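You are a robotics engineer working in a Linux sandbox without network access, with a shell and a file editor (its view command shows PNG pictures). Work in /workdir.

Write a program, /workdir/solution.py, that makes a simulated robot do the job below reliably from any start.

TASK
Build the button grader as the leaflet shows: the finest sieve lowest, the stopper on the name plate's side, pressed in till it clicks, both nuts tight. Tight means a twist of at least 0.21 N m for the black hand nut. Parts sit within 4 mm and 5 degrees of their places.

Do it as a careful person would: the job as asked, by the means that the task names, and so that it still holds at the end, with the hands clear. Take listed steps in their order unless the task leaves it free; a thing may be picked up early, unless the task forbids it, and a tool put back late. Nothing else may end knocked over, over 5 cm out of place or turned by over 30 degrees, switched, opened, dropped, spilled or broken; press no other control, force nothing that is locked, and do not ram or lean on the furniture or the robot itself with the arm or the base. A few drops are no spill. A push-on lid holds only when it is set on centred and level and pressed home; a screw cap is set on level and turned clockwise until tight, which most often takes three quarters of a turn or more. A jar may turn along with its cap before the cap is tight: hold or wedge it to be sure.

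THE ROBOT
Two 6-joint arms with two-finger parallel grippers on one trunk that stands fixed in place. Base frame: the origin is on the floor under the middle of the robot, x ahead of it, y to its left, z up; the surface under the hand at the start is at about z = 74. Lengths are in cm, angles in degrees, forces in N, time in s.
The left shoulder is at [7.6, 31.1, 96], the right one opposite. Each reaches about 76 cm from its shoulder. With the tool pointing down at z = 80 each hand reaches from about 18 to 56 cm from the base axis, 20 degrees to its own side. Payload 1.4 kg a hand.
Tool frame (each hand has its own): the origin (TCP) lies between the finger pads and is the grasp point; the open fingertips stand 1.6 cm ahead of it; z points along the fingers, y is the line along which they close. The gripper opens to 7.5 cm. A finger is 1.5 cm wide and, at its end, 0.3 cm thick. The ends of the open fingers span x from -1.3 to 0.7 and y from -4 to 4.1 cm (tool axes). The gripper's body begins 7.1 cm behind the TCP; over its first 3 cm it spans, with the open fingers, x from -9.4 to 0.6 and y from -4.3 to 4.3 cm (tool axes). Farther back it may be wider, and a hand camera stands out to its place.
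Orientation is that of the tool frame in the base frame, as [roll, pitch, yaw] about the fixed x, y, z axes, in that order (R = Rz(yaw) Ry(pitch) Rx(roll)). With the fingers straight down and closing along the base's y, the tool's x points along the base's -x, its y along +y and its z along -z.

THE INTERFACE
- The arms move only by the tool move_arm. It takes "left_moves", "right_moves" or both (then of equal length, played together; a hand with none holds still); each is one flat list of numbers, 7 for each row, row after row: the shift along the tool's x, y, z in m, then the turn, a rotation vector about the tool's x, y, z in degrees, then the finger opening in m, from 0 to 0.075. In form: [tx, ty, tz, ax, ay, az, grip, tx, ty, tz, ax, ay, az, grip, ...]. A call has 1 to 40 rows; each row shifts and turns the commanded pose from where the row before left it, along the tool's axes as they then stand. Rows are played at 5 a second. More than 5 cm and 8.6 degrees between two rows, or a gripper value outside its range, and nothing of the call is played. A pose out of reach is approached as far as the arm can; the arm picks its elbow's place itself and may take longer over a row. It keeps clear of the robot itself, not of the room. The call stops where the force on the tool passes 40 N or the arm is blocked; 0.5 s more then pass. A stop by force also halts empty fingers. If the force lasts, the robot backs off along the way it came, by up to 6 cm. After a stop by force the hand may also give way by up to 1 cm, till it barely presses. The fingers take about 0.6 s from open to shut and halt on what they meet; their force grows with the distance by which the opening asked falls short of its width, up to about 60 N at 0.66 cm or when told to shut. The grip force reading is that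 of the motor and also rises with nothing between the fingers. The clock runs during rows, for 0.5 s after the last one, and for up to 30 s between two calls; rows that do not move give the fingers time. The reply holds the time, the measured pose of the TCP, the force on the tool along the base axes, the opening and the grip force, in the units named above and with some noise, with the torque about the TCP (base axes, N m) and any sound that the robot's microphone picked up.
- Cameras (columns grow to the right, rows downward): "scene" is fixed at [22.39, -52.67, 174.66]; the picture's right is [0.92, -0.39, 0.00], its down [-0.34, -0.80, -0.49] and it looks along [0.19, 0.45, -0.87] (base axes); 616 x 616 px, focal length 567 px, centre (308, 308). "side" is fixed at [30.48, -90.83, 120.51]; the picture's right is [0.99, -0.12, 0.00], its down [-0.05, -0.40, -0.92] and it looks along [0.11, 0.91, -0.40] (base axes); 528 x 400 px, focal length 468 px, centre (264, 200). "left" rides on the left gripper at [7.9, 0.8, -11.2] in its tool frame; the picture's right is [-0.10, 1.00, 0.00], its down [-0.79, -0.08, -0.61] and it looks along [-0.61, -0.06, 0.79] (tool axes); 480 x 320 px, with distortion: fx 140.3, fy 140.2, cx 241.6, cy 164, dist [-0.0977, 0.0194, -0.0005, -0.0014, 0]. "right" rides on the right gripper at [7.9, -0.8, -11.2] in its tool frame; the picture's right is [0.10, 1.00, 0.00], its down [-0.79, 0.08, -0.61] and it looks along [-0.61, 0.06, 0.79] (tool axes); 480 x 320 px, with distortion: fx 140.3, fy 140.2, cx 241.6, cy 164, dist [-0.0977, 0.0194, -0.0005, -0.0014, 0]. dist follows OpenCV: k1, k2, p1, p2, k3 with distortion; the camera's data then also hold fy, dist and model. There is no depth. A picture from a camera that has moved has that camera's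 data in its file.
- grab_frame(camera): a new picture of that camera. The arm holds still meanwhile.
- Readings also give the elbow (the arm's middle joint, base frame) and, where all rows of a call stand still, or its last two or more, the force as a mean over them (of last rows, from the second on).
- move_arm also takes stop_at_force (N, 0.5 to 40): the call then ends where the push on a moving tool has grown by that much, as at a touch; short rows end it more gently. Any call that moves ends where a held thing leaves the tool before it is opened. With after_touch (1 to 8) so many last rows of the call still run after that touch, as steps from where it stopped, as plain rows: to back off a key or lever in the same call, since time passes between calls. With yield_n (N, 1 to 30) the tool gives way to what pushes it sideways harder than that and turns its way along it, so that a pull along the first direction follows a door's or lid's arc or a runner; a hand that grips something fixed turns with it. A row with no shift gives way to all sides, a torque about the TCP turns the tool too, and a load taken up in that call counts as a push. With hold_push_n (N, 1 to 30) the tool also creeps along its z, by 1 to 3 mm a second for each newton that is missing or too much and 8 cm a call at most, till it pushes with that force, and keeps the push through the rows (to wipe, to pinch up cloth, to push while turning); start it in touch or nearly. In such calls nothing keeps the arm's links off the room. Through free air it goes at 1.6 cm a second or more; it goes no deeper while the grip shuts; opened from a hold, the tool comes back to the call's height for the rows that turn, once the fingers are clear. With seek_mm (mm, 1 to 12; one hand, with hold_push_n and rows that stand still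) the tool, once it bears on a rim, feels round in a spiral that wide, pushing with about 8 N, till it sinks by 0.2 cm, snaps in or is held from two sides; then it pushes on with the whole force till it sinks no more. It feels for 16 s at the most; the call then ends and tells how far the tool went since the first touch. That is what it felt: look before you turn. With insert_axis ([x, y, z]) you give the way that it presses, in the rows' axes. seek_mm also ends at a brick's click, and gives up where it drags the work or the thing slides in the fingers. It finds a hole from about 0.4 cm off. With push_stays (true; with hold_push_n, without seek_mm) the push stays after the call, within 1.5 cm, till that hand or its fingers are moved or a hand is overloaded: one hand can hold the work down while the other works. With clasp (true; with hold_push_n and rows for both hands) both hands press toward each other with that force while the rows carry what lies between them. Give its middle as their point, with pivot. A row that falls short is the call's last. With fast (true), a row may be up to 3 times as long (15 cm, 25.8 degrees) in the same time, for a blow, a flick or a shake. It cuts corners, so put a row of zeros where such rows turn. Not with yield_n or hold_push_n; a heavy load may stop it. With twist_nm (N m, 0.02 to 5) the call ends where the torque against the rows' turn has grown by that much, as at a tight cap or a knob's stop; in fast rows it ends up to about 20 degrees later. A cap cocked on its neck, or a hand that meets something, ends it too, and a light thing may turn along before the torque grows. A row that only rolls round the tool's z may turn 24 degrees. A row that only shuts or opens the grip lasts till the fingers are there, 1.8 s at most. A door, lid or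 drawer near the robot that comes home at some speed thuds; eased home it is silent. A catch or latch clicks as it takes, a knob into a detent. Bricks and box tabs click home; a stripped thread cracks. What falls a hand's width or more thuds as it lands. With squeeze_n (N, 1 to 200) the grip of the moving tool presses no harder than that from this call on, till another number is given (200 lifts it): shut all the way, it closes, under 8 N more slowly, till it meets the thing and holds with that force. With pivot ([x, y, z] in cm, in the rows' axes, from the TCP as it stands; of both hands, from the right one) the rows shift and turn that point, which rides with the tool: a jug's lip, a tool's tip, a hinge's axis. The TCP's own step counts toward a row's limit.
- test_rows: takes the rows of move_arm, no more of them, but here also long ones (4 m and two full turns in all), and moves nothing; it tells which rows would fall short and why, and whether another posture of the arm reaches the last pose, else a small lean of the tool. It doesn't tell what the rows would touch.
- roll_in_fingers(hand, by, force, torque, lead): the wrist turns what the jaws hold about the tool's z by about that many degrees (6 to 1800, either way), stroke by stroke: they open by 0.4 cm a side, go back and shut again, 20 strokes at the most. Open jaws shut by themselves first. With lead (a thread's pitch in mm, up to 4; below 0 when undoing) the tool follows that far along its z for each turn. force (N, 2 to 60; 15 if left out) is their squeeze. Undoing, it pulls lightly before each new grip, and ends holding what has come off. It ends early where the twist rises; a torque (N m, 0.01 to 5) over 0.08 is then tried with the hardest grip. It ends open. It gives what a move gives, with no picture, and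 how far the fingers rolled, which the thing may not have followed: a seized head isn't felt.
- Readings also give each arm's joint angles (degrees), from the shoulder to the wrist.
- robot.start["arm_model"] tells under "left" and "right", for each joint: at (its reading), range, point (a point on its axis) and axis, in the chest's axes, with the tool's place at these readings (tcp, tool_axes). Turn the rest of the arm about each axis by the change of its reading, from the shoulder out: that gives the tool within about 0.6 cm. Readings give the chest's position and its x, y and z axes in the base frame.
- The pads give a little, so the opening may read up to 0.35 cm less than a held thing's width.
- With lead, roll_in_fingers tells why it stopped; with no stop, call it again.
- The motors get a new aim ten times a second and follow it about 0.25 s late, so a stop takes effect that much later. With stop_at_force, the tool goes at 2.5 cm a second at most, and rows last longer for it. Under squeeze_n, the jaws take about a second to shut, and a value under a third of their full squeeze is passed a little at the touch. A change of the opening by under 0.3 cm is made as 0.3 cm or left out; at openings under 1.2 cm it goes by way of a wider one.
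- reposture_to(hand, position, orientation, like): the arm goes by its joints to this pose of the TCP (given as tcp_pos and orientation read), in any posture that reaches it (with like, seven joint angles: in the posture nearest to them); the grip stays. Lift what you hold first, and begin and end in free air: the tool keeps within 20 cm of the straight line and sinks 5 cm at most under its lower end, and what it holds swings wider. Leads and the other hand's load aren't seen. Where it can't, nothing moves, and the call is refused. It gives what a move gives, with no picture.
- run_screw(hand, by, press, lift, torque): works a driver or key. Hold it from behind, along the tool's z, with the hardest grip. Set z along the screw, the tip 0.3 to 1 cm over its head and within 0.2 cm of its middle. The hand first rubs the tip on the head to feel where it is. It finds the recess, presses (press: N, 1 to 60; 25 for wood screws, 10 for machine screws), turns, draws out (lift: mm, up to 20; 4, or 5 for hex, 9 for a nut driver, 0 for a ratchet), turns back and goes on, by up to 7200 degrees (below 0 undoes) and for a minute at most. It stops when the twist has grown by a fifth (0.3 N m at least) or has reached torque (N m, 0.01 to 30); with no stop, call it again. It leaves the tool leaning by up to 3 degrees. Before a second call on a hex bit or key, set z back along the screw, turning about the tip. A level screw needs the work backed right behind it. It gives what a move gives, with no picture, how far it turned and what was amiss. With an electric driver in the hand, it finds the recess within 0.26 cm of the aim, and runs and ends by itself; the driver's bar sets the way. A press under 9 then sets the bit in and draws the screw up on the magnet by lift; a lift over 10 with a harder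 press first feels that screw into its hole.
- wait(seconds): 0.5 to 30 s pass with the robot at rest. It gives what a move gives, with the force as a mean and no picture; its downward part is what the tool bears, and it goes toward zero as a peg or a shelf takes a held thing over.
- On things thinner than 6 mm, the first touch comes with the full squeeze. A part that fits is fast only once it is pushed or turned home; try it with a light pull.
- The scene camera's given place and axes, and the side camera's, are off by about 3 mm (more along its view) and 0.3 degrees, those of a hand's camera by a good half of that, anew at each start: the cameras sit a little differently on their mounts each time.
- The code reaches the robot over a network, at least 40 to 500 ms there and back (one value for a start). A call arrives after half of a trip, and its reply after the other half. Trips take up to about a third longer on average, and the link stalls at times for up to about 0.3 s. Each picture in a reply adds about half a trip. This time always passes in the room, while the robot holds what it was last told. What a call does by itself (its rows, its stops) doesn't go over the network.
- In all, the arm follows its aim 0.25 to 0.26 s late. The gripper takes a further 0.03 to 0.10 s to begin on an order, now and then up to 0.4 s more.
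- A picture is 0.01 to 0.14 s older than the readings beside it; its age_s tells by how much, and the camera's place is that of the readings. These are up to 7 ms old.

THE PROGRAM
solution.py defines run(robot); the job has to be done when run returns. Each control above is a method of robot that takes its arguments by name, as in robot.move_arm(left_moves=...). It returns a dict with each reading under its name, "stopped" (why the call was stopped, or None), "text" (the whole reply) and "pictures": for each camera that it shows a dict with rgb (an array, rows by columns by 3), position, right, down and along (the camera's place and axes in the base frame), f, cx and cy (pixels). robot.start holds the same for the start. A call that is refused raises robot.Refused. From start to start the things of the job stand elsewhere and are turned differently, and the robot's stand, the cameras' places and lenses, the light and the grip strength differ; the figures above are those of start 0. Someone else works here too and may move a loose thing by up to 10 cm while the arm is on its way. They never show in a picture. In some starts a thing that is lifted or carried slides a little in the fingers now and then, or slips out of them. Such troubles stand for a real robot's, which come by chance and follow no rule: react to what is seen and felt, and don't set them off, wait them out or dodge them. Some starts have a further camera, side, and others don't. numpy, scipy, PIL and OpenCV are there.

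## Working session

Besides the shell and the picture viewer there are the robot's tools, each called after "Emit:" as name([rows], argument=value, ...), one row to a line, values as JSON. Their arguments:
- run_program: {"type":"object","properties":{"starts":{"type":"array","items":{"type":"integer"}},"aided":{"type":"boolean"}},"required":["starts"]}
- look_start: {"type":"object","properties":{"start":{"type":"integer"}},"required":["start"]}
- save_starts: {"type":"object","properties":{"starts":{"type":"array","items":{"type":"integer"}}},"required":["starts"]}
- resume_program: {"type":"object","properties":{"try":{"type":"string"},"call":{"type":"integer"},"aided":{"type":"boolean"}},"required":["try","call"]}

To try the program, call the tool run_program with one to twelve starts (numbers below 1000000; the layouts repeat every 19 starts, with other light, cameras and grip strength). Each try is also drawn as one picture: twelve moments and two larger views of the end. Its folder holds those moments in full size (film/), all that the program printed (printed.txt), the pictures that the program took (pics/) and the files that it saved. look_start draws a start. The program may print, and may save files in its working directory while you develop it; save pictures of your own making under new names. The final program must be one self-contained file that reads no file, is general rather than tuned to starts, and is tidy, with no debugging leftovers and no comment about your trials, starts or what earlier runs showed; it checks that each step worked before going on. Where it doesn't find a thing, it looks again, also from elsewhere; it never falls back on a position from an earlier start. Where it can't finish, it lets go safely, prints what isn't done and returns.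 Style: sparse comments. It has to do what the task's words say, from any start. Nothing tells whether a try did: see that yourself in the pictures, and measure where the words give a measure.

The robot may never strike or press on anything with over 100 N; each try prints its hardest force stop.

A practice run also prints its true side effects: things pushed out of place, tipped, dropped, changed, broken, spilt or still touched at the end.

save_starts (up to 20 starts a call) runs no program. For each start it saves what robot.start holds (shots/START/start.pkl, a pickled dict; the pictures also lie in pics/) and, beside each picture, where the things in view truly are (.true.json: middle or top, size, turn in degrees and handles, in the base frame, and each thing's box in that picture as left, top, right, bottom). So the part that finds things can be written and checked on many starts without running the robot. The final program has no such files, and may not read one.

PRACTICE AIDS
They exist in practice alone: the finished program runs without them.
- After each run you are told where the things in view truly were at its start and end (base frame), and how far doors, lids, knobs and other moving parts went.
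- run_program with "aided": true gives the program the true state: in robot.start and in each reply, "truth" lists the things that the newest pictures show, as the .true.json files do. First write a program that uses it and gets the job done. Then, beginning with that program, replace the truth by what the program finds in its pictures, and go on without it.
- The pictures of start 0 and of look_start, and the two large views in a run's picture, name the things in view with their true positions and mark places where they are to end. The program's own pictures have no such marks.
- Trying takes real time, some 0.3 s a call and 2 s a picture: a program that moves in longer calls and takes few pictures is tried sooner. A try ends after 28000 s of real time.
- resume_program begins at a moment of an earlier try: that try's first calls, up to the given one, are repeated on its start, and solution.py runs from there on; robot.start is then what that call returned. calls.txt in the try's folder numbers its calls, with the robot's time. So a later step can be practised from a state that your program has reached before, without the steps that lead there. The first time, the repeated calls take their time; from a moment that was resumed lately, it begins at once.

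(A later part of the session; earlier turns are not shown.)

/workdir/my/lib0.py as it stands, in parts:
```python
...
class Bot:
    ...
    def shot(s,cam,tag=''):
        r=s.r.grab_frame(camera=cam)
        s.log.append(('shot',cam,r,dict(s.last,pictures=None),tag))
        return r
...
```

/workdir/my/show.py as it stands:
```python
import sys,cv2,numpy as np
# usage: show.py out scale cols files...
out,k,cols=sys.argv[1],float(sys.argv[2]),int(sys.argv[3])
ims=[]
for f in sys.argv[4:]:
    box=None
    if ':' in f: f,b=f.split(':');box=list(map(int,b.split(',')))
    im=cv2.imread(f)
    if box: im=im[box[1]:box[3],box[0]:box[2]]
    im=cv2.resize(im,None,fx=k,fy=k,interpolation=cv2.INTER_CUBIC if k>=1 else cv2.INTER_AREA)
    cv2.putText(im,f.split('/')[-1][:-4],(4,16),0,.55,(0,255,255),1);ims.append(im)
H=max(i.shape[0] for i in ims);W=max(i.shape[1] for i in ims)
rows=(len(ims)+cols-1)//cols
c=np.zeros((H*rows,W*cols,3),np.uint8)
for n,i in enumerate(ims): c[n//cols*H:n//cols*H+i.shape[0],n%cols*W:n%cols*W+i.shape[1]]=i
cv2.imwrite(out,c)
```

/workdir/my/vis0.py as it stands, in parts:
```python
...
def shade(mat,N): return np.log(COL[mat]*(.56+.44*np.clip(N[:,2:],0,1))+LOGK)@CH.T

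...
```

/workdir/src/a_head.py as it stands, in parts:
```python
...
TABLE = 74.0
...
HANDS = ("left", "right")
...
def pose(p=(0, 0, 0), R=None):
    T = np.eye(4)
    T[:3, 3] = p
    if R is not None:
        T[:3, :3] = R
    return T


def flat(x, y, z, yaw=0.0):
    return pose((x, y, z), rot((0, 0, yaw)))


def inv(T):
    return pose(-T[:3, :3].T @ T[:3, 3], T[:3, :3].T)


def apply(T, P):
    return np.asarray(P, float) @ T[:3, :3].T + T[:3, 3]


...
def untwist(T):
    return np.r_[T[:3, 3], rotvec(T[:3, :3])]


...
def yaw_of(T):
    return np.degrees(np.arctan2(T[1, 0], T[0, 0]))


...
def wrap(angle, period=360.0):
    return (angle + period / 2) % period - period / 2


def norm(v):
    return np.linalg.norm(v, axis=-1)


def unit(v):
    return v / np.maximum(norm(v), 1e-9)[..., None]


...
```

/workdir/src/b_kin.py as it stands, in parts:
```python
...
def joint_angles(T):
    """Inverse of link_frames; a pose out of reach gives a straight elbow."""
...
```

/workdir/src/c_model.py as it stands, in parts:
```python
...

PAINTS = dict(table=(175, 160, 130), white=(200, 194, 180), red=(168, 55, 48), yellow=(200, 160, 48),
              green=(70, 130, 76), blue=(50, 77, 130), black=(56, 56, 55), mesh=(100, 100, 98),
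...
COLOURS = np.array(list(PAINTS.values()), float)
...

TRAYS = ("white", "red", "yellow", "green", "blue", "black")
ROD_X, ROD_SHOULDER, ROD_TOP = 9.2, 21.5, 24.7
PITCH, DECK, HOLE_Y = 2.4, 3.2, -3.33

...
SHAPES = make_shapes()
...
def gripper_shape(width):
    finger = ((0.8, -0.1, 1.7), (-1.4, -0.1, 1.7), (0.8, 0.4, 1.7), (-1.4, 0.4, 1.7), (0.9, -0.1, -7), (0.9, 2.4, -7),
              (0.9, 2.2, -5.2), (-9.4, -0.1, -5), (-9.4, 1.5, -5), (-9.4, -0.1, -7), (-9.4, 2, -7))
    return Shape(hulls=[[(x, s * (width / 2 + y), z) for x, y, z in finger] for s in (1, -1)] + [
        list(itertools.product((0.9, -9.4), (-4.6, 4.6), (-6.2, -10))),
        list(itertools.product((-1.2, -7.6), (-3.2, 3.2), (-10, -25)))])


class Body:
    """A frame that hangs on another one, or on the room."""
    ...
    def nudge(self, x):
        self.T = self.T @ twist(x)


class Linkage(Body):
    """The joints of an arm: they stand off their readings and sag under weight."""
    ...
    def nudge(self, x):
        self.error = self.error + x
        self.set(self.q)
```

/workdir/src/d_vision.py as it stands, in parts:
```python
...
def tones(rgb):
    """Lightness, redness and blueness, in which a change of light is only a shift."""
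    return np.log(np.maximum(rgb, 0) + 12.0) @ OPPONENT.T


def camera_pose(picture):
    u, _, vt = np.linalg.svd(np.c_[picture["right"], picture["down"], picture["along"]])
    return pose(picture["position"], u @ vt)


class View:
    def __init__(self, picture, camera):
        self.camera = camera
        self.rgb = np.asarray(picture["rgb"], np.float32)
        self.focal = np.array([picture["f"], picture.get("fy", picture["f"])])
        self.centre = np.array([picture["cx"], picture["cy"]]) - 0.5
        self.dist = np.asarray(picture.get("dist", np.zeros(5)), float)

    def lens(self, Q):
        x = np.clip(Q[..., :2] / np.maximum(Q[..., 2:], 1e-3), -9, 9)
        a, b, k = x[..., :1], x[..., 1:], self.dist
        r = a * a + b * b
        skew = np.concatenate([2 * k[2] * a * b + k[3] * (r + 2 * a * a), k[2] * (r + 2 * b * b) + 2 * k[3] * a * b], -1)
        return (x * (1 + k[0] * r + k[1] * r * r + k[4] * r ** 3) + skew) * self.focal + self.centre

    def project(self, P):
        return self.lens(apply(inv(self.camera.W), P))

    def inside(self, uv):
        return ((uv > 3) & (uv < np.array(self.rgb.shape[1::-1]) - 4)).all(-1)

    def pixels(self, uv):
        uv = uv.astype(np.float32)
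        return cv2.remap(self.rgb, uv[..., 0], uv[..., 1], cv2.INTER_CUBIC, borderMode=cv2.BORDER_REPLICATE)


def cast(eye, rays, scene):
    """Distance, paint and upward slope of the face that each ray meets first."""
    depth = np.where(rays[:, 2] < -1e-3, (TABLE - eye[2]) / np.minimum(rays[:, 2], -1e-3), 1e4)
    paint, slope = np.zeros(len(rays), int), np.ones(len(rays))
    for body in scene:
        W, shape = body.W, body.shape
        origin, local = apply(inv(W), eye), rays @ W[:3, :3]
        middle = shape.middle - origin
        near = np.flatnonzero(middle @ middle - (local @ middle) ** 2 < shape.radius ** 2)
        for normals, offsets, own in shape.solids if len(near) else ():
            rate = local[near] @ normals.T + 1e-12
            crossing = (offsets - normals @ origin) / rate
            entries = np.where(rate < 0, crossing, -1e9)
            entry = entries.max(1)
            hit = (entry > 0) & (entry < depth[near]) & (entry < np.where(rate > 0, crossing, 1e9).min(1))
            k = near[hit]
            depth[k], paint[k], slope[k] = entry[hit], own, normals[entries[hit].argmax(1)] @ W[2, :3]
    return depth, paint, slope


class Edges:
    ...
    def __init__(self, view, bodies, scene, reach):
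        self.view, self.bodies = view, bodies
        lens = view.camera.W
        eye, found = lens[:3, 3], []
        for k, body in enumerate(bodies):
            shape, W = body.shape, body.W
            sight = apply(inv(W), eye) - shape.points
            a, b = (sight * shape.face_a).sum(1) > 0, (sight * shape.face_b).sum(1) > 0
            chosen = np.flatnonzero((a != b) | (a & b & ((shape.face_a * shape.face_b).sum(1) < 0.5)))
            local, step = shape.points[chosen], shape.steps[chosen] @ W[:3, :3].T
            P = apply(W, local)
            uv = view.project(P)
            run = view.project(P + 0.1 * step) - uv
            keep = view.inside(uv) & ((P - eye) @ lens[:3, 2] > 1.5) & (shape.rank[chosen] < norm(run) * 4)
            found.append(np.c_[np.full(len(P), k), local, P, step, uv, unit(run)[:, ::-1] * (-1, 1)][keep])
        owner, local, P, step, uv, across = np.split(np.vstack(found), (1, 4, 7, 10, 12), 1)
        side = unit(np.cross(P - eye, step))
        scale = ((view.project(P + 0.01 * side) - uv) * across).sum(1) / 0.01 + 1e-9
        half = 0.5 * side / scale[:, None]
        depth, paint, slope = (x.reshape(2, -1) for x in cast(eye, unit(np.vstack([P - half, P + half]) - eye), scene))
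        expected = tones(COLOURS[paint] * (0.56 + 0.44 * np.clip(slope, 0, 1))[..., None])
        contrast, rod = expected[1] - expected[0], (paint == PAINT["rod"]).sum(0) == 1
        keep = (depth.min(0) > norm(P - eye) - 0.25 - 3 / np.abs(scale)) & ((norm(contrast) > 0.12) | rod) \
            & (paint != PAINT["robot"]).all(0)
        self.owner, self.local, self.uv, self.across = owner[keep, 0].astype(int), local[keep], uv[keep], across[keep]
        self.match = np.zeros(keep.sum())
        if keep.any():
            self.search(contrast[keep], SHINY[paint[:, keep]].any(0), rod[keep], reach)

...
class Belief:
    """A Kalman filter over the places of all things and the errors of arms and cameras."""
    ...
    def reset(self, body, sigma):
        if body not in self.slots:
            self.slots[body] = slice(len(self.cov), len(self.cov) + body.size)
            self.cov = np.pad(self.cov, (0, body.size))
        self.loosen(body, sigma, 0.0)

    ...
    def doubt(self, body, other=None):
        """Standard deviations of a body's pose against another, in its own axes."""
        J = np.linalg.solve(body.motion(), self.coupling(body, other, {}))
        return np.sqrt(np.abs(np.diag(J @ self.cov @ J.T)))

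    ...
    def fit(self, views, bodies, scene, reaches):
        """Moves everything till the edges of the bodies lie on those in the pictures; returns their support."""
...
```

```bash
cd /workdir && cat > my/off.py <<'E'
import pickle,time,sys
for f in('a_head','b_kin','c_model','d_vision'): exec(open('/workdir/src/%s.py'%f).read())
np.set_printoptions(precision=2,suppress=True,linewidth=170)
NAME={'grader base':'base','white catch pan':'white','wooden lid':'lid','cross bar':'bar','rubber buffer':'buffer','orange stopper':'stopper','black hand nut':'nut'}
def true_things(truths):
    o={}
    for truth in truths:
      for t in truth:
        k=NAME.get(t['name'],t['name'].split()[0])
        if k in SHAPES: o[(k,tuple(t['centre']))]=Body(flat(*t['centre'][:2],TABLE,t['yaw']),None,k)
    return list(o.values())
def tcp(r,h): return pose(r[h+'_tcp_pos'],Rotation.from_euler('xyz',r[h+'_orientation'],degrees=True).as_matrix())
class A:
    def __init__(s,h,B,shot):
        s.h=h;s.B=B;s.nom=pose((6,30 if h=='left' else -30,96));s.shoulder=Body(s.nom.copy());s.link=Linkage(s.shoulder);s.hand=Body(None,s.link);s.hand.shape=gripper_shape(7.5)
        s.camera=Body(inv(tcp(shot[3],h))@camera_pose(shot[2]['pictures'][h]),s.hand)
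        s.link.error[6:]=[0,.05,.05,.3,.7,0];s.shoulder.nudge(np.array([0,0,0,0,-.8,0]))
        B.reset(s.shoulder,[1.2,.4,.4,.3,.8,.3]);B.reset(s.link,[.4,.5,.7,3,2,3,0,.05,.05,.3,.7,0]);B.reset(s.hand,[0]*6);B.reset(s.camera,[.17]*3+[.2]*3)
    def read(s,r):
        s.link.set(joint_angles(inv(s.nom)@tcp(r,s.h)));s.hand.T=np.eye(4);s.B.reset(s.hand,[.08]*3+[.15]*3)
def draw(e,k=2):
    im=cv2.resize(e.view.rgb[:,:,::-1].astype(np.uint8),None,fx=k,fy=k,interpolation=cv2.INTER_CUBIC)
    if len(e.owner):
      W=np.array([b.W for b in e.bodies])[e.owner];uv=e.view.project(np.einsum('nij,nj->ni',W[:,:3,:3],e.local)+W[:,:3,3])
      for u,h in zip(uv,e.match):
        cv2.circle(im,tuple(int(round(((x+.5)*k-.5)*16)) for x in u),12,(0,255,0) if h>.5 else (0,255,255) if h>.15 else (0,0,255),-1,cv2.LINE_AA,4)
    return im
def load(k,run='007'): return pickle.load(open('/workdir/runs/%s_start%d/log.pkl'%(run,k),'rb'))
E
cat > my/u1.py <<'E'
exec(open('/workdir/my/off.py').read())
out={}
for k in range(10):
    L=load(k);T=true_things([s[2]['truth'] for s in L]);B=Belief();t0=time.time()
    arms={h:A(h,B,[s for s in L if s[1]==h][0]) for h in HANDS}
    for b in T: B.reset(b,[.04,.04,.01,.05,.05,.3])
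    line=[];out[k]=[]
    for s in L:
        if s[1]=='scene': continue
        a=arms[s[1]];a.read(s[3]);v=View(s[2]['pictures'][s[1]],a.camera);W0=a.camera.W
        d=B.doubt(a.camera)[3:].max()
        sup=B.fit([v],T,T+[a.hand],(20,12,7,4,2.5) if d>1 else (7,4,2.5));S=sum(sup.values())
        line.append('%.2f/%.1f/%.1f'%(S[1]/S[0],d,norm(untwist(inv(W0)@a.camera.W)[3:])));out[k].append((s[1],v.rgb,s[2]['pictures'][s[1]],a.camera.W,a.hand.W))
    out[k]=(out[k],[(b.kind,b.T) for b in T])
    print(k,len(T),'%.1fs'%(time.time()-t0),' '.join(line),L[0][3]['chest position'])
    for a in arms.values(): print('    ',a.link.error,untwist(inv(a.nom)@a.shoulder.T))
pickle.dump(out,open('/workdir/my/cams7.pkl','wb'))
E
python3 my/u1.py
```

```text
0 15 6.2s 0.71/3.2/5.5 0.81/0.4/0.4 0.77/0.3/0.2 0.78/0.3/0.2 0.86/0.3/0.4 0.73/0.2/0.1 0.84/0.2/0.3 0.73/3.2/2.2 0.72/0.4/0.2 0.80/0.3/0.2 0.80/0.3/0.2 0.58/0.3/0.2 0.87/0.2/0.2 0.67/0.2/0.3 [-0.0, -0.01, 96.0]
     [-0.2  -0.07  0.52  2.76  0.75 -4.75  0.    0.04  0.06  0.24  0.91  0.  ] [ 1.52  0.31 -0.21 -0.33 -0.74 -0.12]
     [-0.11 -0.22  0.07  1.63  1.33 -0.94  0.    0.04  0.04  0.23  0.92  0.  ] [ 0.73 -0.12 -0.07 -0.07 -0.44 -0.06]
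1 16 4.3s 0.74/3.2/1.8 0.79/0.4/0.3 0.78/0.3/0.3 0.67/0.3/0.3 0.84/0.3/0.3 0.73/0.2/0.2 0.76/0.2/0.3 0.72/3.2/1.3 0.65/0.4/0.2 0.83/0.3/0.2 0.59/0.3/0.3 0.41/0.3/0.2 0.80/0.2/0.1 0.63/0.2/0.3 [0.01, 0.01, 96.02]
     [ 0.11 -0.14  0.    1.01 -1.8  -0.3   0.    0.06  0.05  0.23  0.94  0.  ] [ 0.48  0.34  0.05  0.1  -0.78  0.06]
     [-0.09 -0.02  0.12 -0.75  1.01  0.02  0.    0.03  0.04  0.14  0.96  0.  ] [-0.17 -0.11 -0.11  0.01 -0.71 -0.05]
2 16 4.5s 0.78/3.2/4.9 0.84/0.4/0.8 0.82/0.3/0.2 0.70/0.3/0.3 0.86/0.3/0.3 0.74/0.2/0.1 0.78/0.2/0.3 0.76/3.2/2.3 0.69/0.4/0.2 0.79/0.3/0.3 0.60/0.3/0.2 0.39/0.3/0.2 0.83/0.2/0.1 0.64/0.2/0.2 [0.03, 0.02, 95.99]
     [ 0.25  0.63  0.66  3.88 -1.62  1.26  0.    0.05  0.05  0.13  0.82  0.  ] [ 1.94  0.03 -0.15  0.01 -1.41  0.14]
     [-0.06 -0.03  0.02 -1.57  0.89 -1.5   0.    0.04  0.04  0.09  0.59  0.  ] [-0.53 -0.04 -0.14 -0.03 -0.61 -0.03]
3 15 5.0s 0.79/3.2/2.5 0.85/0.4/0.1 0.87/0.3/0.3 0.78/0.3/0.3 0.88/0.3/0.2 0.76/0.2/0.3 0.85/0.2/0.3 0.66/3.2/2.0 0.69/0.4/0.5 0.76/0.3/0.4 0.75/0.3/0.3 0.65/0.3/0.1 0.77/0.2/0.0 0.66/0.2/0.3 [-0.01, -0.01, 96.01]
     [-0.11 -0.19  0.25  1.5  -0.14 -1.75  0.    0.04  0.05  0.2   1.09  0.  ] [ 0.74  0.22 -0.18 -0.06 -0.65 -0.06]
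     [0.02 0.39 0.22 0.51 0.04 2.01 0.   0.05 0.05 0.28 1.2  0.  ] [ 0.32 -0.08 -0.01 -0.1  -1.45  0.01]
4 14 5.0s 0.81/3.2/1.4 0.83/0.4/0.3 0.82/0.3/0.1 0.81/0.3/0.2 0.89/0.3/0.2 0.82/0.2/0.1 0.82/0.2/0.2 0.68/3.2/1.3 0.79/0.4/0.5 0.78/0.3/0.2 0.80/0.3/0.2 0.90/0.3/0.2 0.72/0.2/0.2 0.75/0.2/0.4 [-0.02, 0.0, 96.01]
     [-0.27 -0.02  0.16  0.04  0.86  0.71  0.    0.04  0.05  0.15  0.94  0.  ] [ 0.16 -0.07 -0.09 -0.13 -0.79 -0.15]
     [0.08 0.36 0.24 0.45 0.26 1.24 0.   0.05 0.05 0.14 1.09 0.  ] [ 0.37 -0.18 -0.03 -0.08 -1.18  0.04]
5 15 6.2s 0.81/3.2/3.5 0.81/0.4/0.1 0.78/0.3/0.2 0.80/0.3/0.2 0.85/0.3/0.2 0.77/0.2/0.1 0.88/0.2/0.3 0.63/3.2/3.9 0.65/0.4/0.5 0.71/0.3/0.3 0.65/0.3/0.3 0.50/0.3/0.2 0.73/0.2/0.2 0.57/0.2/0.2 [-0.01, 0.0, 95.99]
     [ 0.2  -0.19  0.14 -0.26 -1.66  3.51  0.    0.04  0.05  0.2   0.95  0.  ] [ 0.02 -0.   -0.07  0.03 -0.6   0.11]
     [ 0.08  0.02  0.49  3.18 -0.52  0.99  0.    0.04  0.05  0.01  0.87  0.  ] [ 1.55  0.02 -0.23  0.04 -0.66  0.04]
6 14 4.6s 0.75/3.2/5.6 0.77/0.4/0.4 0.79/0.3/0.4 0.81/0.3/0.4 0.89/0.3/0.2 0.81/0.2/0.2 0.81/0.2/0.3 0.73/3.2/2.5 0.83/0.4/0.3 0.80/0.3/0.1 0.84/0.3/0.2 0.92/0.3/0.2 0.78/0.2/0.1 0.82/0.2/0.3 [0.0, 0.01, 96.01]
     [ 0.29 -0.05 -0.27 -4.55 -1.86 -1.57  0.    0.04  0.04  0.25  0.7   0.  ] [-1.92  0.25  0.14  0.32 -0.79  0.17]
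     [ 0.25 -0.1  -0.07 -0.68 -1.01 -1.84  0.    0.04  0.04  0.17  0.92  0.  ] [-0.23  0.19  0.02  0.07 -0.41  0.14]
7 14 3.9s 0.82/3.2/7.7 0.83/0.4/0.4 0.83/0.3/0.2 0.86/0.3/0.3 0.91/0.3/0.3 0.82/0.2/0.3 0.85/0.2/0.4 0.75/3.2/3.3 0.83/0.4/0.4 0.81/0.3/0.3 0.79/0.3/0.3 0.92/0.3/0.2 0.84/0.2/0.2 0.83/0.2/0.3 [0.0, -0.0, 95.99]
     [-0.03  0.16  0.15  3.46 -2.51 -6.36  0.    0.05  0.05  0.29  1.09  0.  ] [ 1.58  1.08 -0.04  0.14 -0.66 -0.02]
     [ 0.22  0.15  0.01 -2.6  -1.52  2.02  0.    0.04  0.05  0.22  1.26  0.  ] [-0.98  0.15 -0.02  0.03 -0.85  0.13]
8 16 4.5s 0.76/3.2/4.4 0.76/0.4/0.7 0.78/0.3/0.1 0.60/0.3/0.2 0.83/0.3/0.1 0.75/0.2/0.4 0.79/0.2/0.2 0.75/3.2/4.2 0.69/0.4/0.2 0.63/0.3/0.2 0.51/0.3/0.4 0.35/0.3/0.0 0.80/0.2/0.3 0.57/0.2/0.2 [0.0, 0.0, 96.01]
     [ 0.37 -0.31 -0.47 -2.53 -2.67 -1.77  0.    0.03  0.03  0.36  0.93  0.  ] [-1.14  0.46  0.21  0.19 -0.17  0.21]
     [ 0.43 -0.32  0.28  3.56 -1.64  1.45  0.    0.04  0.05  0.21  0.98  0.  ] [ 1.66 -0.12 -0.16  0.23 -0.38  0.25]
9 16 5.0s 0.70/3.2/3.3 0.76/0.4/1.0 0.75/0.3/0.2 0.62/0.3/0.2 0.75/0.3/0.2 0.67/0.2/0.2 0.73/0.2/0.3 0.72/3.2/0.9 0.66/0.4/0.5 0.74/0.3/0.3 0.67/0.3/0.3 0.41/0.3/0.1 0.83/0.2/0.1 0.59/0.2/0.3 [-0.01, -0.0, 96.01]
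     [ 0.04  0.55  0.63  1.96 -1.51  1.51  0.    0.07  0.05  0.1   0.9   0.  ] [ 1.1   0.26 -0.22 -0.16 -1.7   0.02]
     [-0.1   0.54  0.36 -0.5   0.89 -0.53  0.    0.03  0.05  0.16  0.97  0.  ] [ 0.09  0.   -0.06 -0.07 -1.31 -0.06]
```

```bash
cd /workdir && cat > my/u2.py <<'E'
exec(open('/workdir/my/off.py').read())
names=set()
for k in range(10):
    for s in load(k):
        for t in s[2]['truth']: names.add(t['name'])
print(names)
E
python3 my/u2.py; python3 my/show.py my/a.png 0.42 7 $(for k in $(seq 0 18); do ls shots/$k/pics/*scene.png; done)
```

```text
{'black sieve', 'red button box', 'green sieve', 'blue sieve', 'red sieve', 'wooden lid', 'black hand nut', 'grader base', 'black button box', 'yellow sieve', 'white catch pan', 'cross bar', 'rubber buffer', 'orange stopper', 'leaflet'}
```

View /workdir/my/a.png

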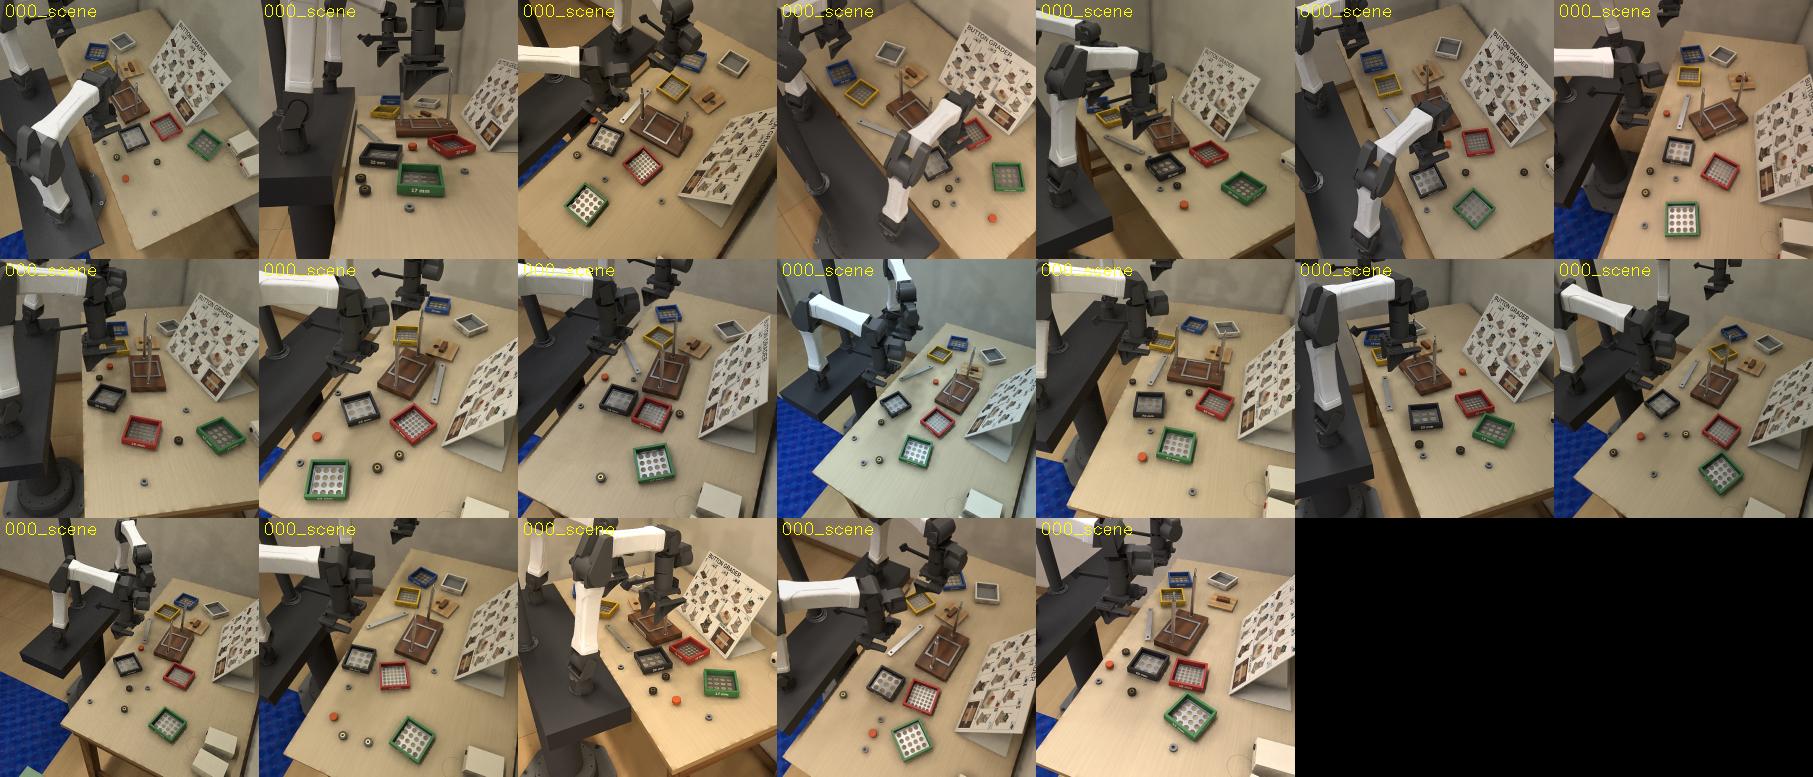

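```bash
cd /workdir && sed -i "s/        if k in SHAPES: o\[/        if k in SHAPES and 'box' not in t['name']: o[/" my/off.py && python3 my/u1.py >/dev/null && cat > my/u3.py <<'E'
exec(open('/workdir/my/off.py').read())
D=pickle.load(open('/workdir/my/cams7.pkl','rb'));st={}
X,Y=np.meshgrid(np.arange(15,80,.3),np.arange(-55,75,.3),indexing='ij')
for k in D:
    T=[Body(t,None,kd) for kd,t in D[k][1]]
    for h,rgb,pic,W,H in D[k][0]:
        v=View(pic,Body(W));g=Body(H);g.shape=gripper_shape(7.5);eye=W[:3,3]
        P=np.stack([X,Y,0*X+TABLE],-1);uv=v.project(P);ok=v.inside(uv)&((P-eye)@W[:3,2]>2)&(norm(P-eye)<62)
        d,p,s=cast(eye,unit(P[ok]-eye),T+[g]);lab=np.full(X.shape,-1.,np.float32);lab[ok]=p*2+(s>.5)
        t=tones(v.pixels(uv));core=(lab==1)&(X>35)&(X<60)&(np.abs(Y)<45)
        if core.sum()<500: continue
        t=t-np.median(t[core],0);pure=(cv2.erode(lab,np.ones((2,2)))==cv2.dilate(lab,np.ones((2,2))))
        for l in np.unique(lab[pure]):
            m=pure&(lab==l)&(core if l==1 else True)
            if l>=0 and m.sum()>3: st.setdefault(int(l),[]).append(t[m][np.random.randint(m.sum(),size=30)])
for l in sorted(st):
    a=np.vstack(st[l]);q=np.percentile(a,[10,50,90],axis=0);n=list(PAINTS)[l//2]
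    print('%-8s %s'%(n,'top ' if l%2 else 'side'),len(st[l]),q[:,0],q[:,1],q[:,2],'model',tones(COLOURS[l//2]*(1 if l%2 else .56))-tones(COLOURS[0]))
E
python3 my/u3.py
```

```text
table    top  140 [-0.16  0.    0.1 ] [-0.01  0.    0.01] [-0.02  0.    0.03] model [0. 0. 0.]
white    side 44 [-0.59 -0.26  0.  ] [-0.09 -0.05 -0.02] [0.08 0.17 0.25] model [-0.33 -0.07  0.23]
white    top  41 [0.04 0.18 0.31] [-0.1  -0.08 -0.06] [0.19 0.25 0.29] model [ 0.2  -0.07  0.22]
red      side 96 [-1.38 -1.01 -0.6 ] [0.36 0.88 1.09] [-0.67 -0.5  -0.18] model [-1.08  0.99 -0.47]
red      top  87 [-0.63 -0.52 -0.36] [0.44 0.67 0.88] [-0.44 -0.3  -0.17] model [-0.61  1.09 -0.56]
yellow   side 59 [-1.32 -0.92 -0.56] [0.11 0.17 0.22] [-2.02 -1.33 -0.59] model [-0.74  0.14 -1.24]
yellow   top  56 [-0.28 -0.13  0.02] [0.06 0.09 0.11] [-1.08 -0.8  -0.58] model [-0.25  0.15 -1.39]
green    side 62 [-1.37 -1.05 -0.71] [-0.78 -0.65 -0.3 ] [-0.11  0.03  0.11] model [-0.99 -0.71  0.07]
green    top  63 [-0.61 -0.51 -0.32] [-0.66 -0.53 -0.34] [-0.    0.09  0.16] model [-0.5  -0.76  0.04]
blue     side 36 [-1.41 -1.06 -0.67] [-0.6  -0.46 -0.23] [0.8  1.25 1.45] model [-1.07 -0.49  1.24]
blue     top  35 [-0.63 -0.46 -0.28] [-0.47 -0.35 -0.19] [0.71 1.05 1.26] model [-0.59 -0.53  1.32]
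black    side 104 [-1.78 -1.37 -0.82] [-0.11 -0.04  0.04] [-0.06  0.17  0.35] model [-1.35 -0.1   0.33]
black    top  103 [-1.03 -0.8  -0.46] [-0.1  -0.05  0.03] [-0.06  0.2   0.36] model [-0.9  -0.1   0.33]
mesh     top  139 [-0.66 -0.3   0.03] [-0.13 -0.06 -0.  ] [0.08 0.21 0.37] model [-0.4  -0.1   0.32]
floor    top  37 [-0.59 -0.4  -0.27] [-0.12 -0.1  -0.09] [0.25 0.29 0.32] model [-0.36 -0.1   0.28]
walnut   side 107 [-1.31 -1.1  -0.78] [0.14 0.26 0.32] [-0.51 -0.38 -0.2 ] model [-1.16  0.29 -0.31]
walnut   top  106 [-0.84 -0.7  -0.54] [0.16 0.25 0.3 ] [-0.37 -0.24 -0.08] model [-0.69  0.33 -0.38]
pine     side 46 [-0.71 -0.48 -0.28] [0.1  0.13 0.18] [-0.5  -0.33 -0.26] model [-0.64  0.14 -0.32]
pine     top  64 [-0.3  -0.17 -0.06] [0.09 0.12 0.15] [-0.34 -0.29 -0.21] model [-0.12  0.16 -0.37]
handle   side 54 [-1.5  -1.19 -0.84] [0.26 0.34 0.42] [-0.98 -0.61 -0.38] model [-1.13  0.33 -0.44]
handle   top  56 [-0.73 -0.63 -0.5 ] [0.25 0.3  0.33] [-0.51 -0.4  -0.29] model [-0.66  0.37 -0.53]
frame    side 89 [-1.1  -0.7  -0.38] [-0.04  0.06  0.19] [-0.14  0.1   0.24] model [-0.67 -0.1   0.35]
frame    top  90 [-0.48 -0.29 -0.02] [-0.1  -0.04  0.03] [0.14 0.25 0.34] model [-0.16 -0.1   0.35]
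rod      side 85 [-0.91 -0.48 -0.3 ] [0.01 0.06 0.17] [-0.18 -0.04  0.05] model [-0.48 -0.04  0.17]
rod      top  18 [-0.74 -0.49 -0.26] [-0.09 -0.05  0.  ] [0.06 0.17 0.28] model [ 0.05 -0.03  0.16]
bar      side 66 [-0.46 -0.29 -0.13] [-0.06 -0.02  0.01] [-0.04  0.08  0.21] model [-0.37 -0.09  0.3 ]
bar      top  89 [-0.17  0.03  0.5 ] [-0.13 -0.1  -0.06] [0.21 0.32 0.41] model [ 0.16 -0.09  0.3 ]
hole     top  108 [-0.97 -0.64 -0.38] [-0.11 -0.06  0.08] [-0.19  0.18  0.32] model [-0.94 -0.01  0.05]
rubber   side 62 [-1.03 -0.68 -0.35] [-0.08 -0.02  0.01] [-0.04  0.08  0.25] model [-0.63 -0.11  0.35]
rubber   top  79 [-0.46 -0.27 -0.13] [-0.12 -0.08 -0.04] [0.15 0.26 0.36] model [-0.12 -0.11  0.36]
orange   side 62 [-1.32 -0.97 -0.61] [0.33 0.68 0.83] [-1.24 -0.9  -0.38] model [-0.88  0.7  -0.8 ]
orange   top  66 [-0.5  -0.39 -0.26] [0.42 0.64 0.7 ] [-0.82 -0.7  -0.43] model [-0.39  0.75 -0.91]
brass    top  2 [-1.12 -0.69  0.06] [-0.    0.08  0.25] [-1.58 -0.4  -0.21] model [-0.42  0.22 -1.11]
plate    side 52 [-0.61 -0.37 -0.2 ] [-0.    0.03  0.06] [-0.12 -0.03  0.02] model [-0.18 -0.03 -0.01]
robot    side 105 [-1.29 -0.94  0.03] [-0.08 -0.01  0.1 ] [-0.11  0.06  0.26] model [-1.58 -0.1   0.3 ]
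```

```bash
cd /workdir && python3 - <<'E'
s=open('src/c_model.py').read()
a=s.index('PAINTS = dict');b=s.index('TRAYS =')
s=s[:a]+'''# Lightness, redness and blueness against the table's: of a top face, then of a side face.
PAINTS = dict(
    table=(0, 0, 0, 0, 0, 0), white=(0.18, -0.08, 0.25, -0.26, -0.05, 0.17),
    red=(-0.52, 0.72, -0.32, -1.05, 0.9, -0.5), yellow=(-0.13, 0.09, -0.85, -0.92, 0.17, -1.4),
    green=(-0.51, -0.55, 0.09, -1.05, -0.66, 0.03), blue=(-0.46, -0.36, 1.05, -1.06, -0.47, 1.25),
    black=(-0.85, -0.06, 0.24, -1.4, -0.04, 0.17), mesh=(-0.3, -0.07, 0.23, -0.6, -0.04, 0.1),
    floor=(-0.4, -0.1, 0.29, -0.6, -0.05, 0.15), walnut=(-0.7, 0.25, -0.24, -1.12, 0.26, -0.38),
    pine=(-0.17, 0.12, -0.29, -0.5, 0.13, -0.33), handle=(-0.63, 0.3, -0.4, -1.2, 0.34, -0.6),
    frame=(-0.25, -0.06, 0.27, -0.7, 0.03, 0.1), rod=(-0.3, -0.05, 0.17, -0.48, 0.04, -0.02),
    bar=(0.1, -0.1, 0.32, -0.29, -0.02, 0.08), hole=(-0.7, -0.03, 0.1, -0.7, -0.03, 0.1),
    rubber=(-0.25, -0.09, 0.29, -0.68, -0.03, 0.1), orange=(-0.39, 0.64, -0.7, -0.97, 0.7, -0.95),
    brass=(-0.3, 0.08, -0.55, -0.7, 0.15, -0.8), plate=(-0.3, 0.02, -0.03, -0.3, 0.02, -0.03),
    robot=(-1.0, -0.05, 0.2, -1.2, -0.05, 0.2))
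PAINT = {name: k for k, name in enumerate(PAINTS)}
TOP_TONE, SIDE_TONE = np.split(np.array(list(PAINTS.values())), 2, 1)
SHINY = np.isin(list(PAINTS), ("mesh", "frame", "rod", "bar", "hole", "brass", "plate"))
TONE_SPREAD = np.c_[0.27 + 0.15 * SHINY, (0.06, 0.08) + 0.25 * np.abs(TOP_TONE[:, 1:])]

'''+s[b:]
s=s.replace('''TRAYS = ("white", "red", "yellow", "green", "blue", "black")
''','''TRAYS = ("white", "red", "yellow", "green", "blue", "black")
KIT = dict(dict.fromkeys(TRAYS[1:] + ("base", "white", "lid", "bar", "stopper"), 1), nut=2, buffer=2)
''')
open('src/c_model.py','w').write(s)
s=open('src/d_vision.py').read()
s=s.replace('''expected = tones(COLOURS[paint] * (0.56 + 0.44 * np.clip(slope, 0, 1))[..., None])''','expected = shade(paint, slope)')
s=s.replace('''def camera_pose(''','''def shade(paint, slope):
    return SIDE_TONE[paint] + (TOP_TONE - SIDE_TONE)[paint] * np.clip(slope, 0, 1)[..., None]


def likeness(tone, paint, slope=1.0):
    return np.exp(-0.5 * (((tone - shade(paint, np.asarray(slope))) / TONE_SPREAD[paint]) ** 2).sum(-1))


def camera_pose(''')
s=s.replace('''

def cast(''','''
    def sample(self, P):
        """The tones at a grid of points in the room, and which of them lie in the picture."""
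        Q = apply(inv(self.camera.W), P)
        uv = self.lens(Q)
        return tones(self.pixels(uv)) - self.light, self.inside(uv) & (Q[..., 2] > 1.5)

    def bare_table(self, P, scene):
        eye = self.camera.W[:3, 3]
        return cast(eye, unit(P.reshape(-1, 3) - eye), scene)[1].reshape(P.shape[:-1]) == PAINT["table"]

    def measure_light(self, scene):
        self.light = np.zeros(3)
        P = grid(np.arange(33.0, 63), np.arange(-48.0, 56), TABLE)
        tone, shown = self.sample(P)
        tone = tone[shown & self.bare_table(P, scene)]
        self.light = np.median(tone, 0) if len(tone) > 30 else np.median(tones(self.rgb[:100]), (0, 1))

    def prefers(self, scene, other, body):
        """By how much the colours round a body agree better with one scene than with another, and on how many pixels."""
        eye, middle, s = self.camera.W[:3, 3], apply(body.W, body.shape.middle), np.linspace(-1, 1, 60)
        P = middle + grid(s, s, 0) @ np.linalg.svd((middle - eye)[None])[2][::-1] * body.shape.radius
        tone, shown = self.sample(P)
        rays = unit(P[shown] - eye)
        (_, paint, slope), (_, paint2, slope2) = cast(eye, rays, scene), cast(eye, rays, other)
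        gain = (likeness(tone[shown], paint, slope) - likeness(tone[shown], paint2, slope2))[paint != paint2]
        area = (self.focal[0] * body.shape.radius / 30 / norm(middle - eye)) ** 2
        return np.array([gain.sum(), len(gain)]) * area


def grid(xs, ys, z):
    return np.stack(np.broadcast_arrays(xs[:, None], ys[None], float(z)), -1)


def cast(''')
s=s.replace("self.camera = camera\n","self.camera, self.light = camera, np.zeros(3)\n")
open('src/d_vision.py','w').write(s)
E
cat > src/e_find.py <<'E'


# ---------------------------------------------------------------- finding things

CELL = 0.3
MAP_X, MAP_Y = np.arange(10, 92, CELL), np.arange(-62, 82, CELL)
# Height of the top face, its paints, and the turn after which it looks the same.
LOOKS = dict({kind: (3.0, (kind,), 90) for kind in TRAYS}, white=(3.0, ("white", "floor"), 90),
             base=(3.3, ("walnut", "frame"), 180), lid=(1.8, ("pine", "handle"), 180), bar=(1.2, ("bar",), 180),
             stopper=(2.1, ("orange",), 1), nut=(1.6, ("black",), 1), buffer=(1.0, ("rubber",), 1))


@functools.lru_cache(None)
def stencils(kind, yaw):
    """Seen from above: the weights of each paint of a thing, then of the table round it."""
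    n = int(norm(SHAPES[kind].high[:2]) / CELL) + 5
    P, eye = grid(np.arange(-n, n + 1) * CELL, np.arange(-n, n + 1) * CELL, TABLE), np.array([0, 0, 3e3])
    paint = cast(eye, unit(P.reshape(-1, 3) - eye), [Body(flat(0, 0, TABLE, yaw), kind=kind)])[1].reshape(P.shape[:2])
    away = cv2.distanceTransform((paint == 0).astype(np.uint8), cv2.DIST_L2, 3) * CELL
    masks = [paint == PAINT[name] for name in LOOKS[kind][1]] + [(away > 0.35) & (away < 1.25)]
    return [(mask / mask.sum()).astype(np.float32) for mask in masks]


def candidates(view, kind, others, count, level=TABLE):
    """Places where the colours of a picture are most like those of a kind of thing, best first."""
    height, paints, period = LOOKS[kind]
    P = grid(MAP_X, MAP_Y, level + height)
    tone, shown = view.sample(P)
    maps = [(likeness(tone, PAINT[name]) * shown).astype(np.float32) for name in paints + ("table",)]
    best, turn = np.zeros(shown.shape), np.zeros(shown.shape)
    for yaw in range(0, period, 6 if kind == "bar" else 10):
        *fills, margin = (cv2.filter2D(m, -1, s, borderType=cv2.BORDER_CONSTANT) for m, s in zip(maps, stencils(kind, yaw)))
        score = fills[0] * (0.5 + fills[-1] if len(fills) > 1 else 1) * (0.15 + margin)
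        best, turn = np.maximum(best, score), np.where(score > best, yaw, turn)
    for body in others:
        best[(np.abs(apply(inv(body.W), P)[..., :2]) < body.shape.high[:2] + 0.5).all(-1)] = 0
    found = []
    while len(found) < count and best.max() > 0.06:
        k = np.unravel_index(best.argmax(), best.shape)
        found.append((best[k], flat(*P[k][:2], level, turn[k])))
        best[norm(P - P[k]) < 1 + SHAPES[kind].high[1]] = 0
    return found
E
sed -i "s/'c_model','d_vision')/'c_model','d_vision','e_find')/" my/off.py
cat > my/u4.py <<'E'
exec(open('/workdir/my/off.py').read())
import json,glob
D=pickle.load(open('/workdir/my/cams7.pkl','rb'));R=[]
def trial(v,T,occ,tag):
    v.measure_light(occ)
    for kind in KIT:
        small=SHAPES[kind].radius<3
        oth=[b for b in T if b.kind!=kind and b.shape.radius>3 and list(KIT).index(b.kind)<list(KIT).index(kind)]
        for sc,W in candidates(v,kind,oth,KIT[kind]+1):
            b=Body(W,None,kind);B=Belief();B.reset(b,[2,2,.01,.05,.05,10 if not small else 0]);rest=[o for o in T if o.kind!=kind]+occ
            n,got=B.fit([v],[b],rest+[b],(7,4,2.5))[b];g,px=v.prefers(rest+[b],rest,b)
            t=min([o for o in T if o.kind==kind],key=lambda o:norm(o.T[:3,3]-b.T[:3,3]))
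            R.append((tag,kind,sc,n,got/max(n,1),g/max(px,1),px,norm(t.T[:3,3]-b.T[:3,3]),0 if small else abs(wrap(yaw_of(t.T)-yaw_of(b.T),LOOKS[kind][2])),norm(t.T[:3,3]-W[:3,3]),b.T[:2,3]))
t0=time.time()
if sys.argv[1]=='hand':
  for k in range(0,10,1):
    T=[Body(t,None,kd) for kd,t in D[k][1]]
    for i,(h,rgb,pic,W,H) in enumerate(D[k][0]):
        if (i+k)%2: continue
        g=Body(H);g.shape=gripper_shape(7.5);trial(View(pic,Body(W)),T,[g],(k,i))
else:
  for k in range(19):
    S=pickle.load(open('/workdir/shots/%d/start.pkl'%k,'rb'));tr=[json.load(open(f)) for f in glob.glob('/workdir/shots/%d/pics/*.true.json'%k)]
    T=true_things([t if isinstance(t,list) else t['things'] for t in tr]);p=S['pictures']['scene'];occ=[]
    for h in HANDS: g=Body(tcp(S,h));g.shape=gripper_shape(7.5);occ.append(g)
    trial(View(p,Body(camera_pose(p))),T,occ,(k,'s'))
print(time.time()-t0);pickle.dump(R,open('/workdir/my/R_%s.pkl'%sys.argv[1],'wb'))
E
cat > my/u5.py <<'E'
import pickle,numpy as np,sys
np.set_printoptions(precision=2,suppress=True,linewidth=170)
for f in('hand','scene'):
  R=pickle.load(open('/workdir/my/R_%s.pkl'%f,'rb'));print(f)
  for kind in dict.fromkeys(r[1] for r in R):
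    a=np.array([r[2:10] for r in R if r[1]==kind]);good=(a[:,5]<(.6 if f=='hand' else 1.2))&(a[:,6]<4)
    q=lambda x:np.percentile(x,[10,50],axis=0).T.ravel() if len(x) else ''
    acc=(a[:,2]>.5)&(a[:,3]>.3)&(a[:,1]>=12)
    print('%-8s good %3d acc %3d'%(kind,good.sum(),(good&acc).sum()),q(a[good][:,[0,2,3]]),'bad %3d acc %d'%((~good).sum(),(~good&acc).sum()),[tuple(x) for x in a[~good&acc][:3,[0,1,2,3,5]].round(2).tolist()])
E
export OMP_NUM_THREADS=1 OPENBLAS_NUM_THREADS=1; (python3 my/u4.py hand & python3 my/u4.py scene; wait); python3 my/u5.py
```

```text
258.41152787208557
Still running in the background as job /tmp/bash_jobs.1000/8b5ae26ae0ca (pid 2083).
```

```bash
cd /workdir && export OMP_NUM_THREADS=1 OPENBLAS_NUM_THREADS=1; sed -e 's/for k in range(19)/for k in range(2)/' -e 's/;pickle.dump.*//' my/u4.py > /tmp/p.py && python3 -m cProfile -s tottime /tmp/p.py scene | head -22; cat /tmp/bash_jobs.1000/8b5ae26ae0ca/stdout
```

```text
28.145492792129517
         1614825 function calls (1580797 primitive calls) in 30.925 seconds

   Ordered by: internal time

   ncalls  tottime  percall  cumtime  percall filename:lineno(function)
      582   19.441    0.033   19.441    0.033 {filter2D}
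    22902    2.148    0.000    2.148    0.000 {method 'reduce' of 'numpy.ufunc' objects}
      385    1.877    0.005    3.367    0.009 <string>:84(cast)
        3    1.142    0.381    1.142    0.381 {built-in method _pickle.load}
       24    0.818    0.034   24.199    1.008 <string>:24(candidates)
     5799    0.755    0.000    0.758    0.000 <string>:45(apply)
     1134    0.531    0.000    0.572    0.001 <string>:34(lens)
    16789    0.443    0.000    0.626    0.000 _index_tricks_impl.py:344(__getitem__)
      158    0.260    0.002    0.473    0.003 <string>:17(likeness)
      519    0.257    0.000    0.257    0.000 {remap}
       13    0.166    0.013    0.808    0.062 <string>:46(__init__)
      225    0.159    0.001    0.159    0.001 <string>:8(tones)
     3643    0.144    0.000    0.413    0.000 _linalg.py:2623(norm)
     1212    0.138    0.000    0.465    0.000 <string>:152(equations)
      147    0.090    0.001    0.388    0.003 <string>:136(search)
      156    0.083    0.001    1.374    0.009 <string>:107(__init__)
258.41152787208557
```

```bash
cd /workdir && kill -- -$(cat /tmp/bash_jobs.1000/8b5ae26ae0ca/pid); python3 - <<'E'
s=open('src/e_find.py').read()
s=s.replace('''CELL = 0.3
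MAP_X, MAP_Y = np.arange(10, 92, CELL), np.arange(-62, 82, CELL)
''','')
s=s.replace('''def stencils(kind, yaw):''','''def stencils(kind, yaw, cell):''')
s=s.replace('''    n = int(norm(SHAPES[kind].high[:2]) / CELL) + 5
    P, eye = grid(np.arange(-n, n + 1) * CELL, np.arange(-n, n + 1) * CELL, TABLE), np.array([0, 0, 3e3])
''','''    n = int((norm(SHAPES[kind].high[:2]) + 1.5) / cell)
    P, eye = grid(np.arange(-n, n + 1) * cell, np.arange(-n, n + 1) * cell, TABLE), np.array([0, 0, 3e3])
''').replace("cv2.DIST_L2, 3) * CELL","cv2.DIST_L2, 3) * cell")
s=s.replace('''    P = grid(MAP_X, MAP_Y, level + height)
''','''    cell = 0.45 if SHAPES[kind].radius > 3 else 0.3
    P = grid(np.arange(10, 92, cell), np.arange(-62, 82, cell), level + height)
''').replace("stencils(kind, yaw))","stencils(kind, yaw, cell))").replace("(likeness(tone, PAINT[name]) * shown)","(likeness(tone, PAINT[name]) * shown).round(3)")
open('src/e_find.py','w').write(s)
E
export OMP_NUM_THREADS=1 OPENBLAS_NUM_THREADS=1;  python3 -m cProfile -s tottime /tmp/p.py scene | head -12
```

```text
17.132978439331055
         1616220 function calls (1582189 primitive calls) in 18.550 seconds

   Ordered by: internal time

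   ncalls  tottime  percall  cumtime  percall filename:lineno(function)
      582   11.350    0.020   11.350    0.020 {filter2D}
    23202    1.400    0.000    1.400    0.000 {method 'reduce' of 'numpy.ufunc' objects}
      385    1.263    0.003    2.310    0.006 <string>:84(cast)
     5799    0.464    0.000    0.467    0.000 <string>:45(apply)
       24    0.451    0.019   13.848    0.577 <string>:22(candidates)
     1134    0.302    0.000    0.332    0.000 <string>:34(lens)
```

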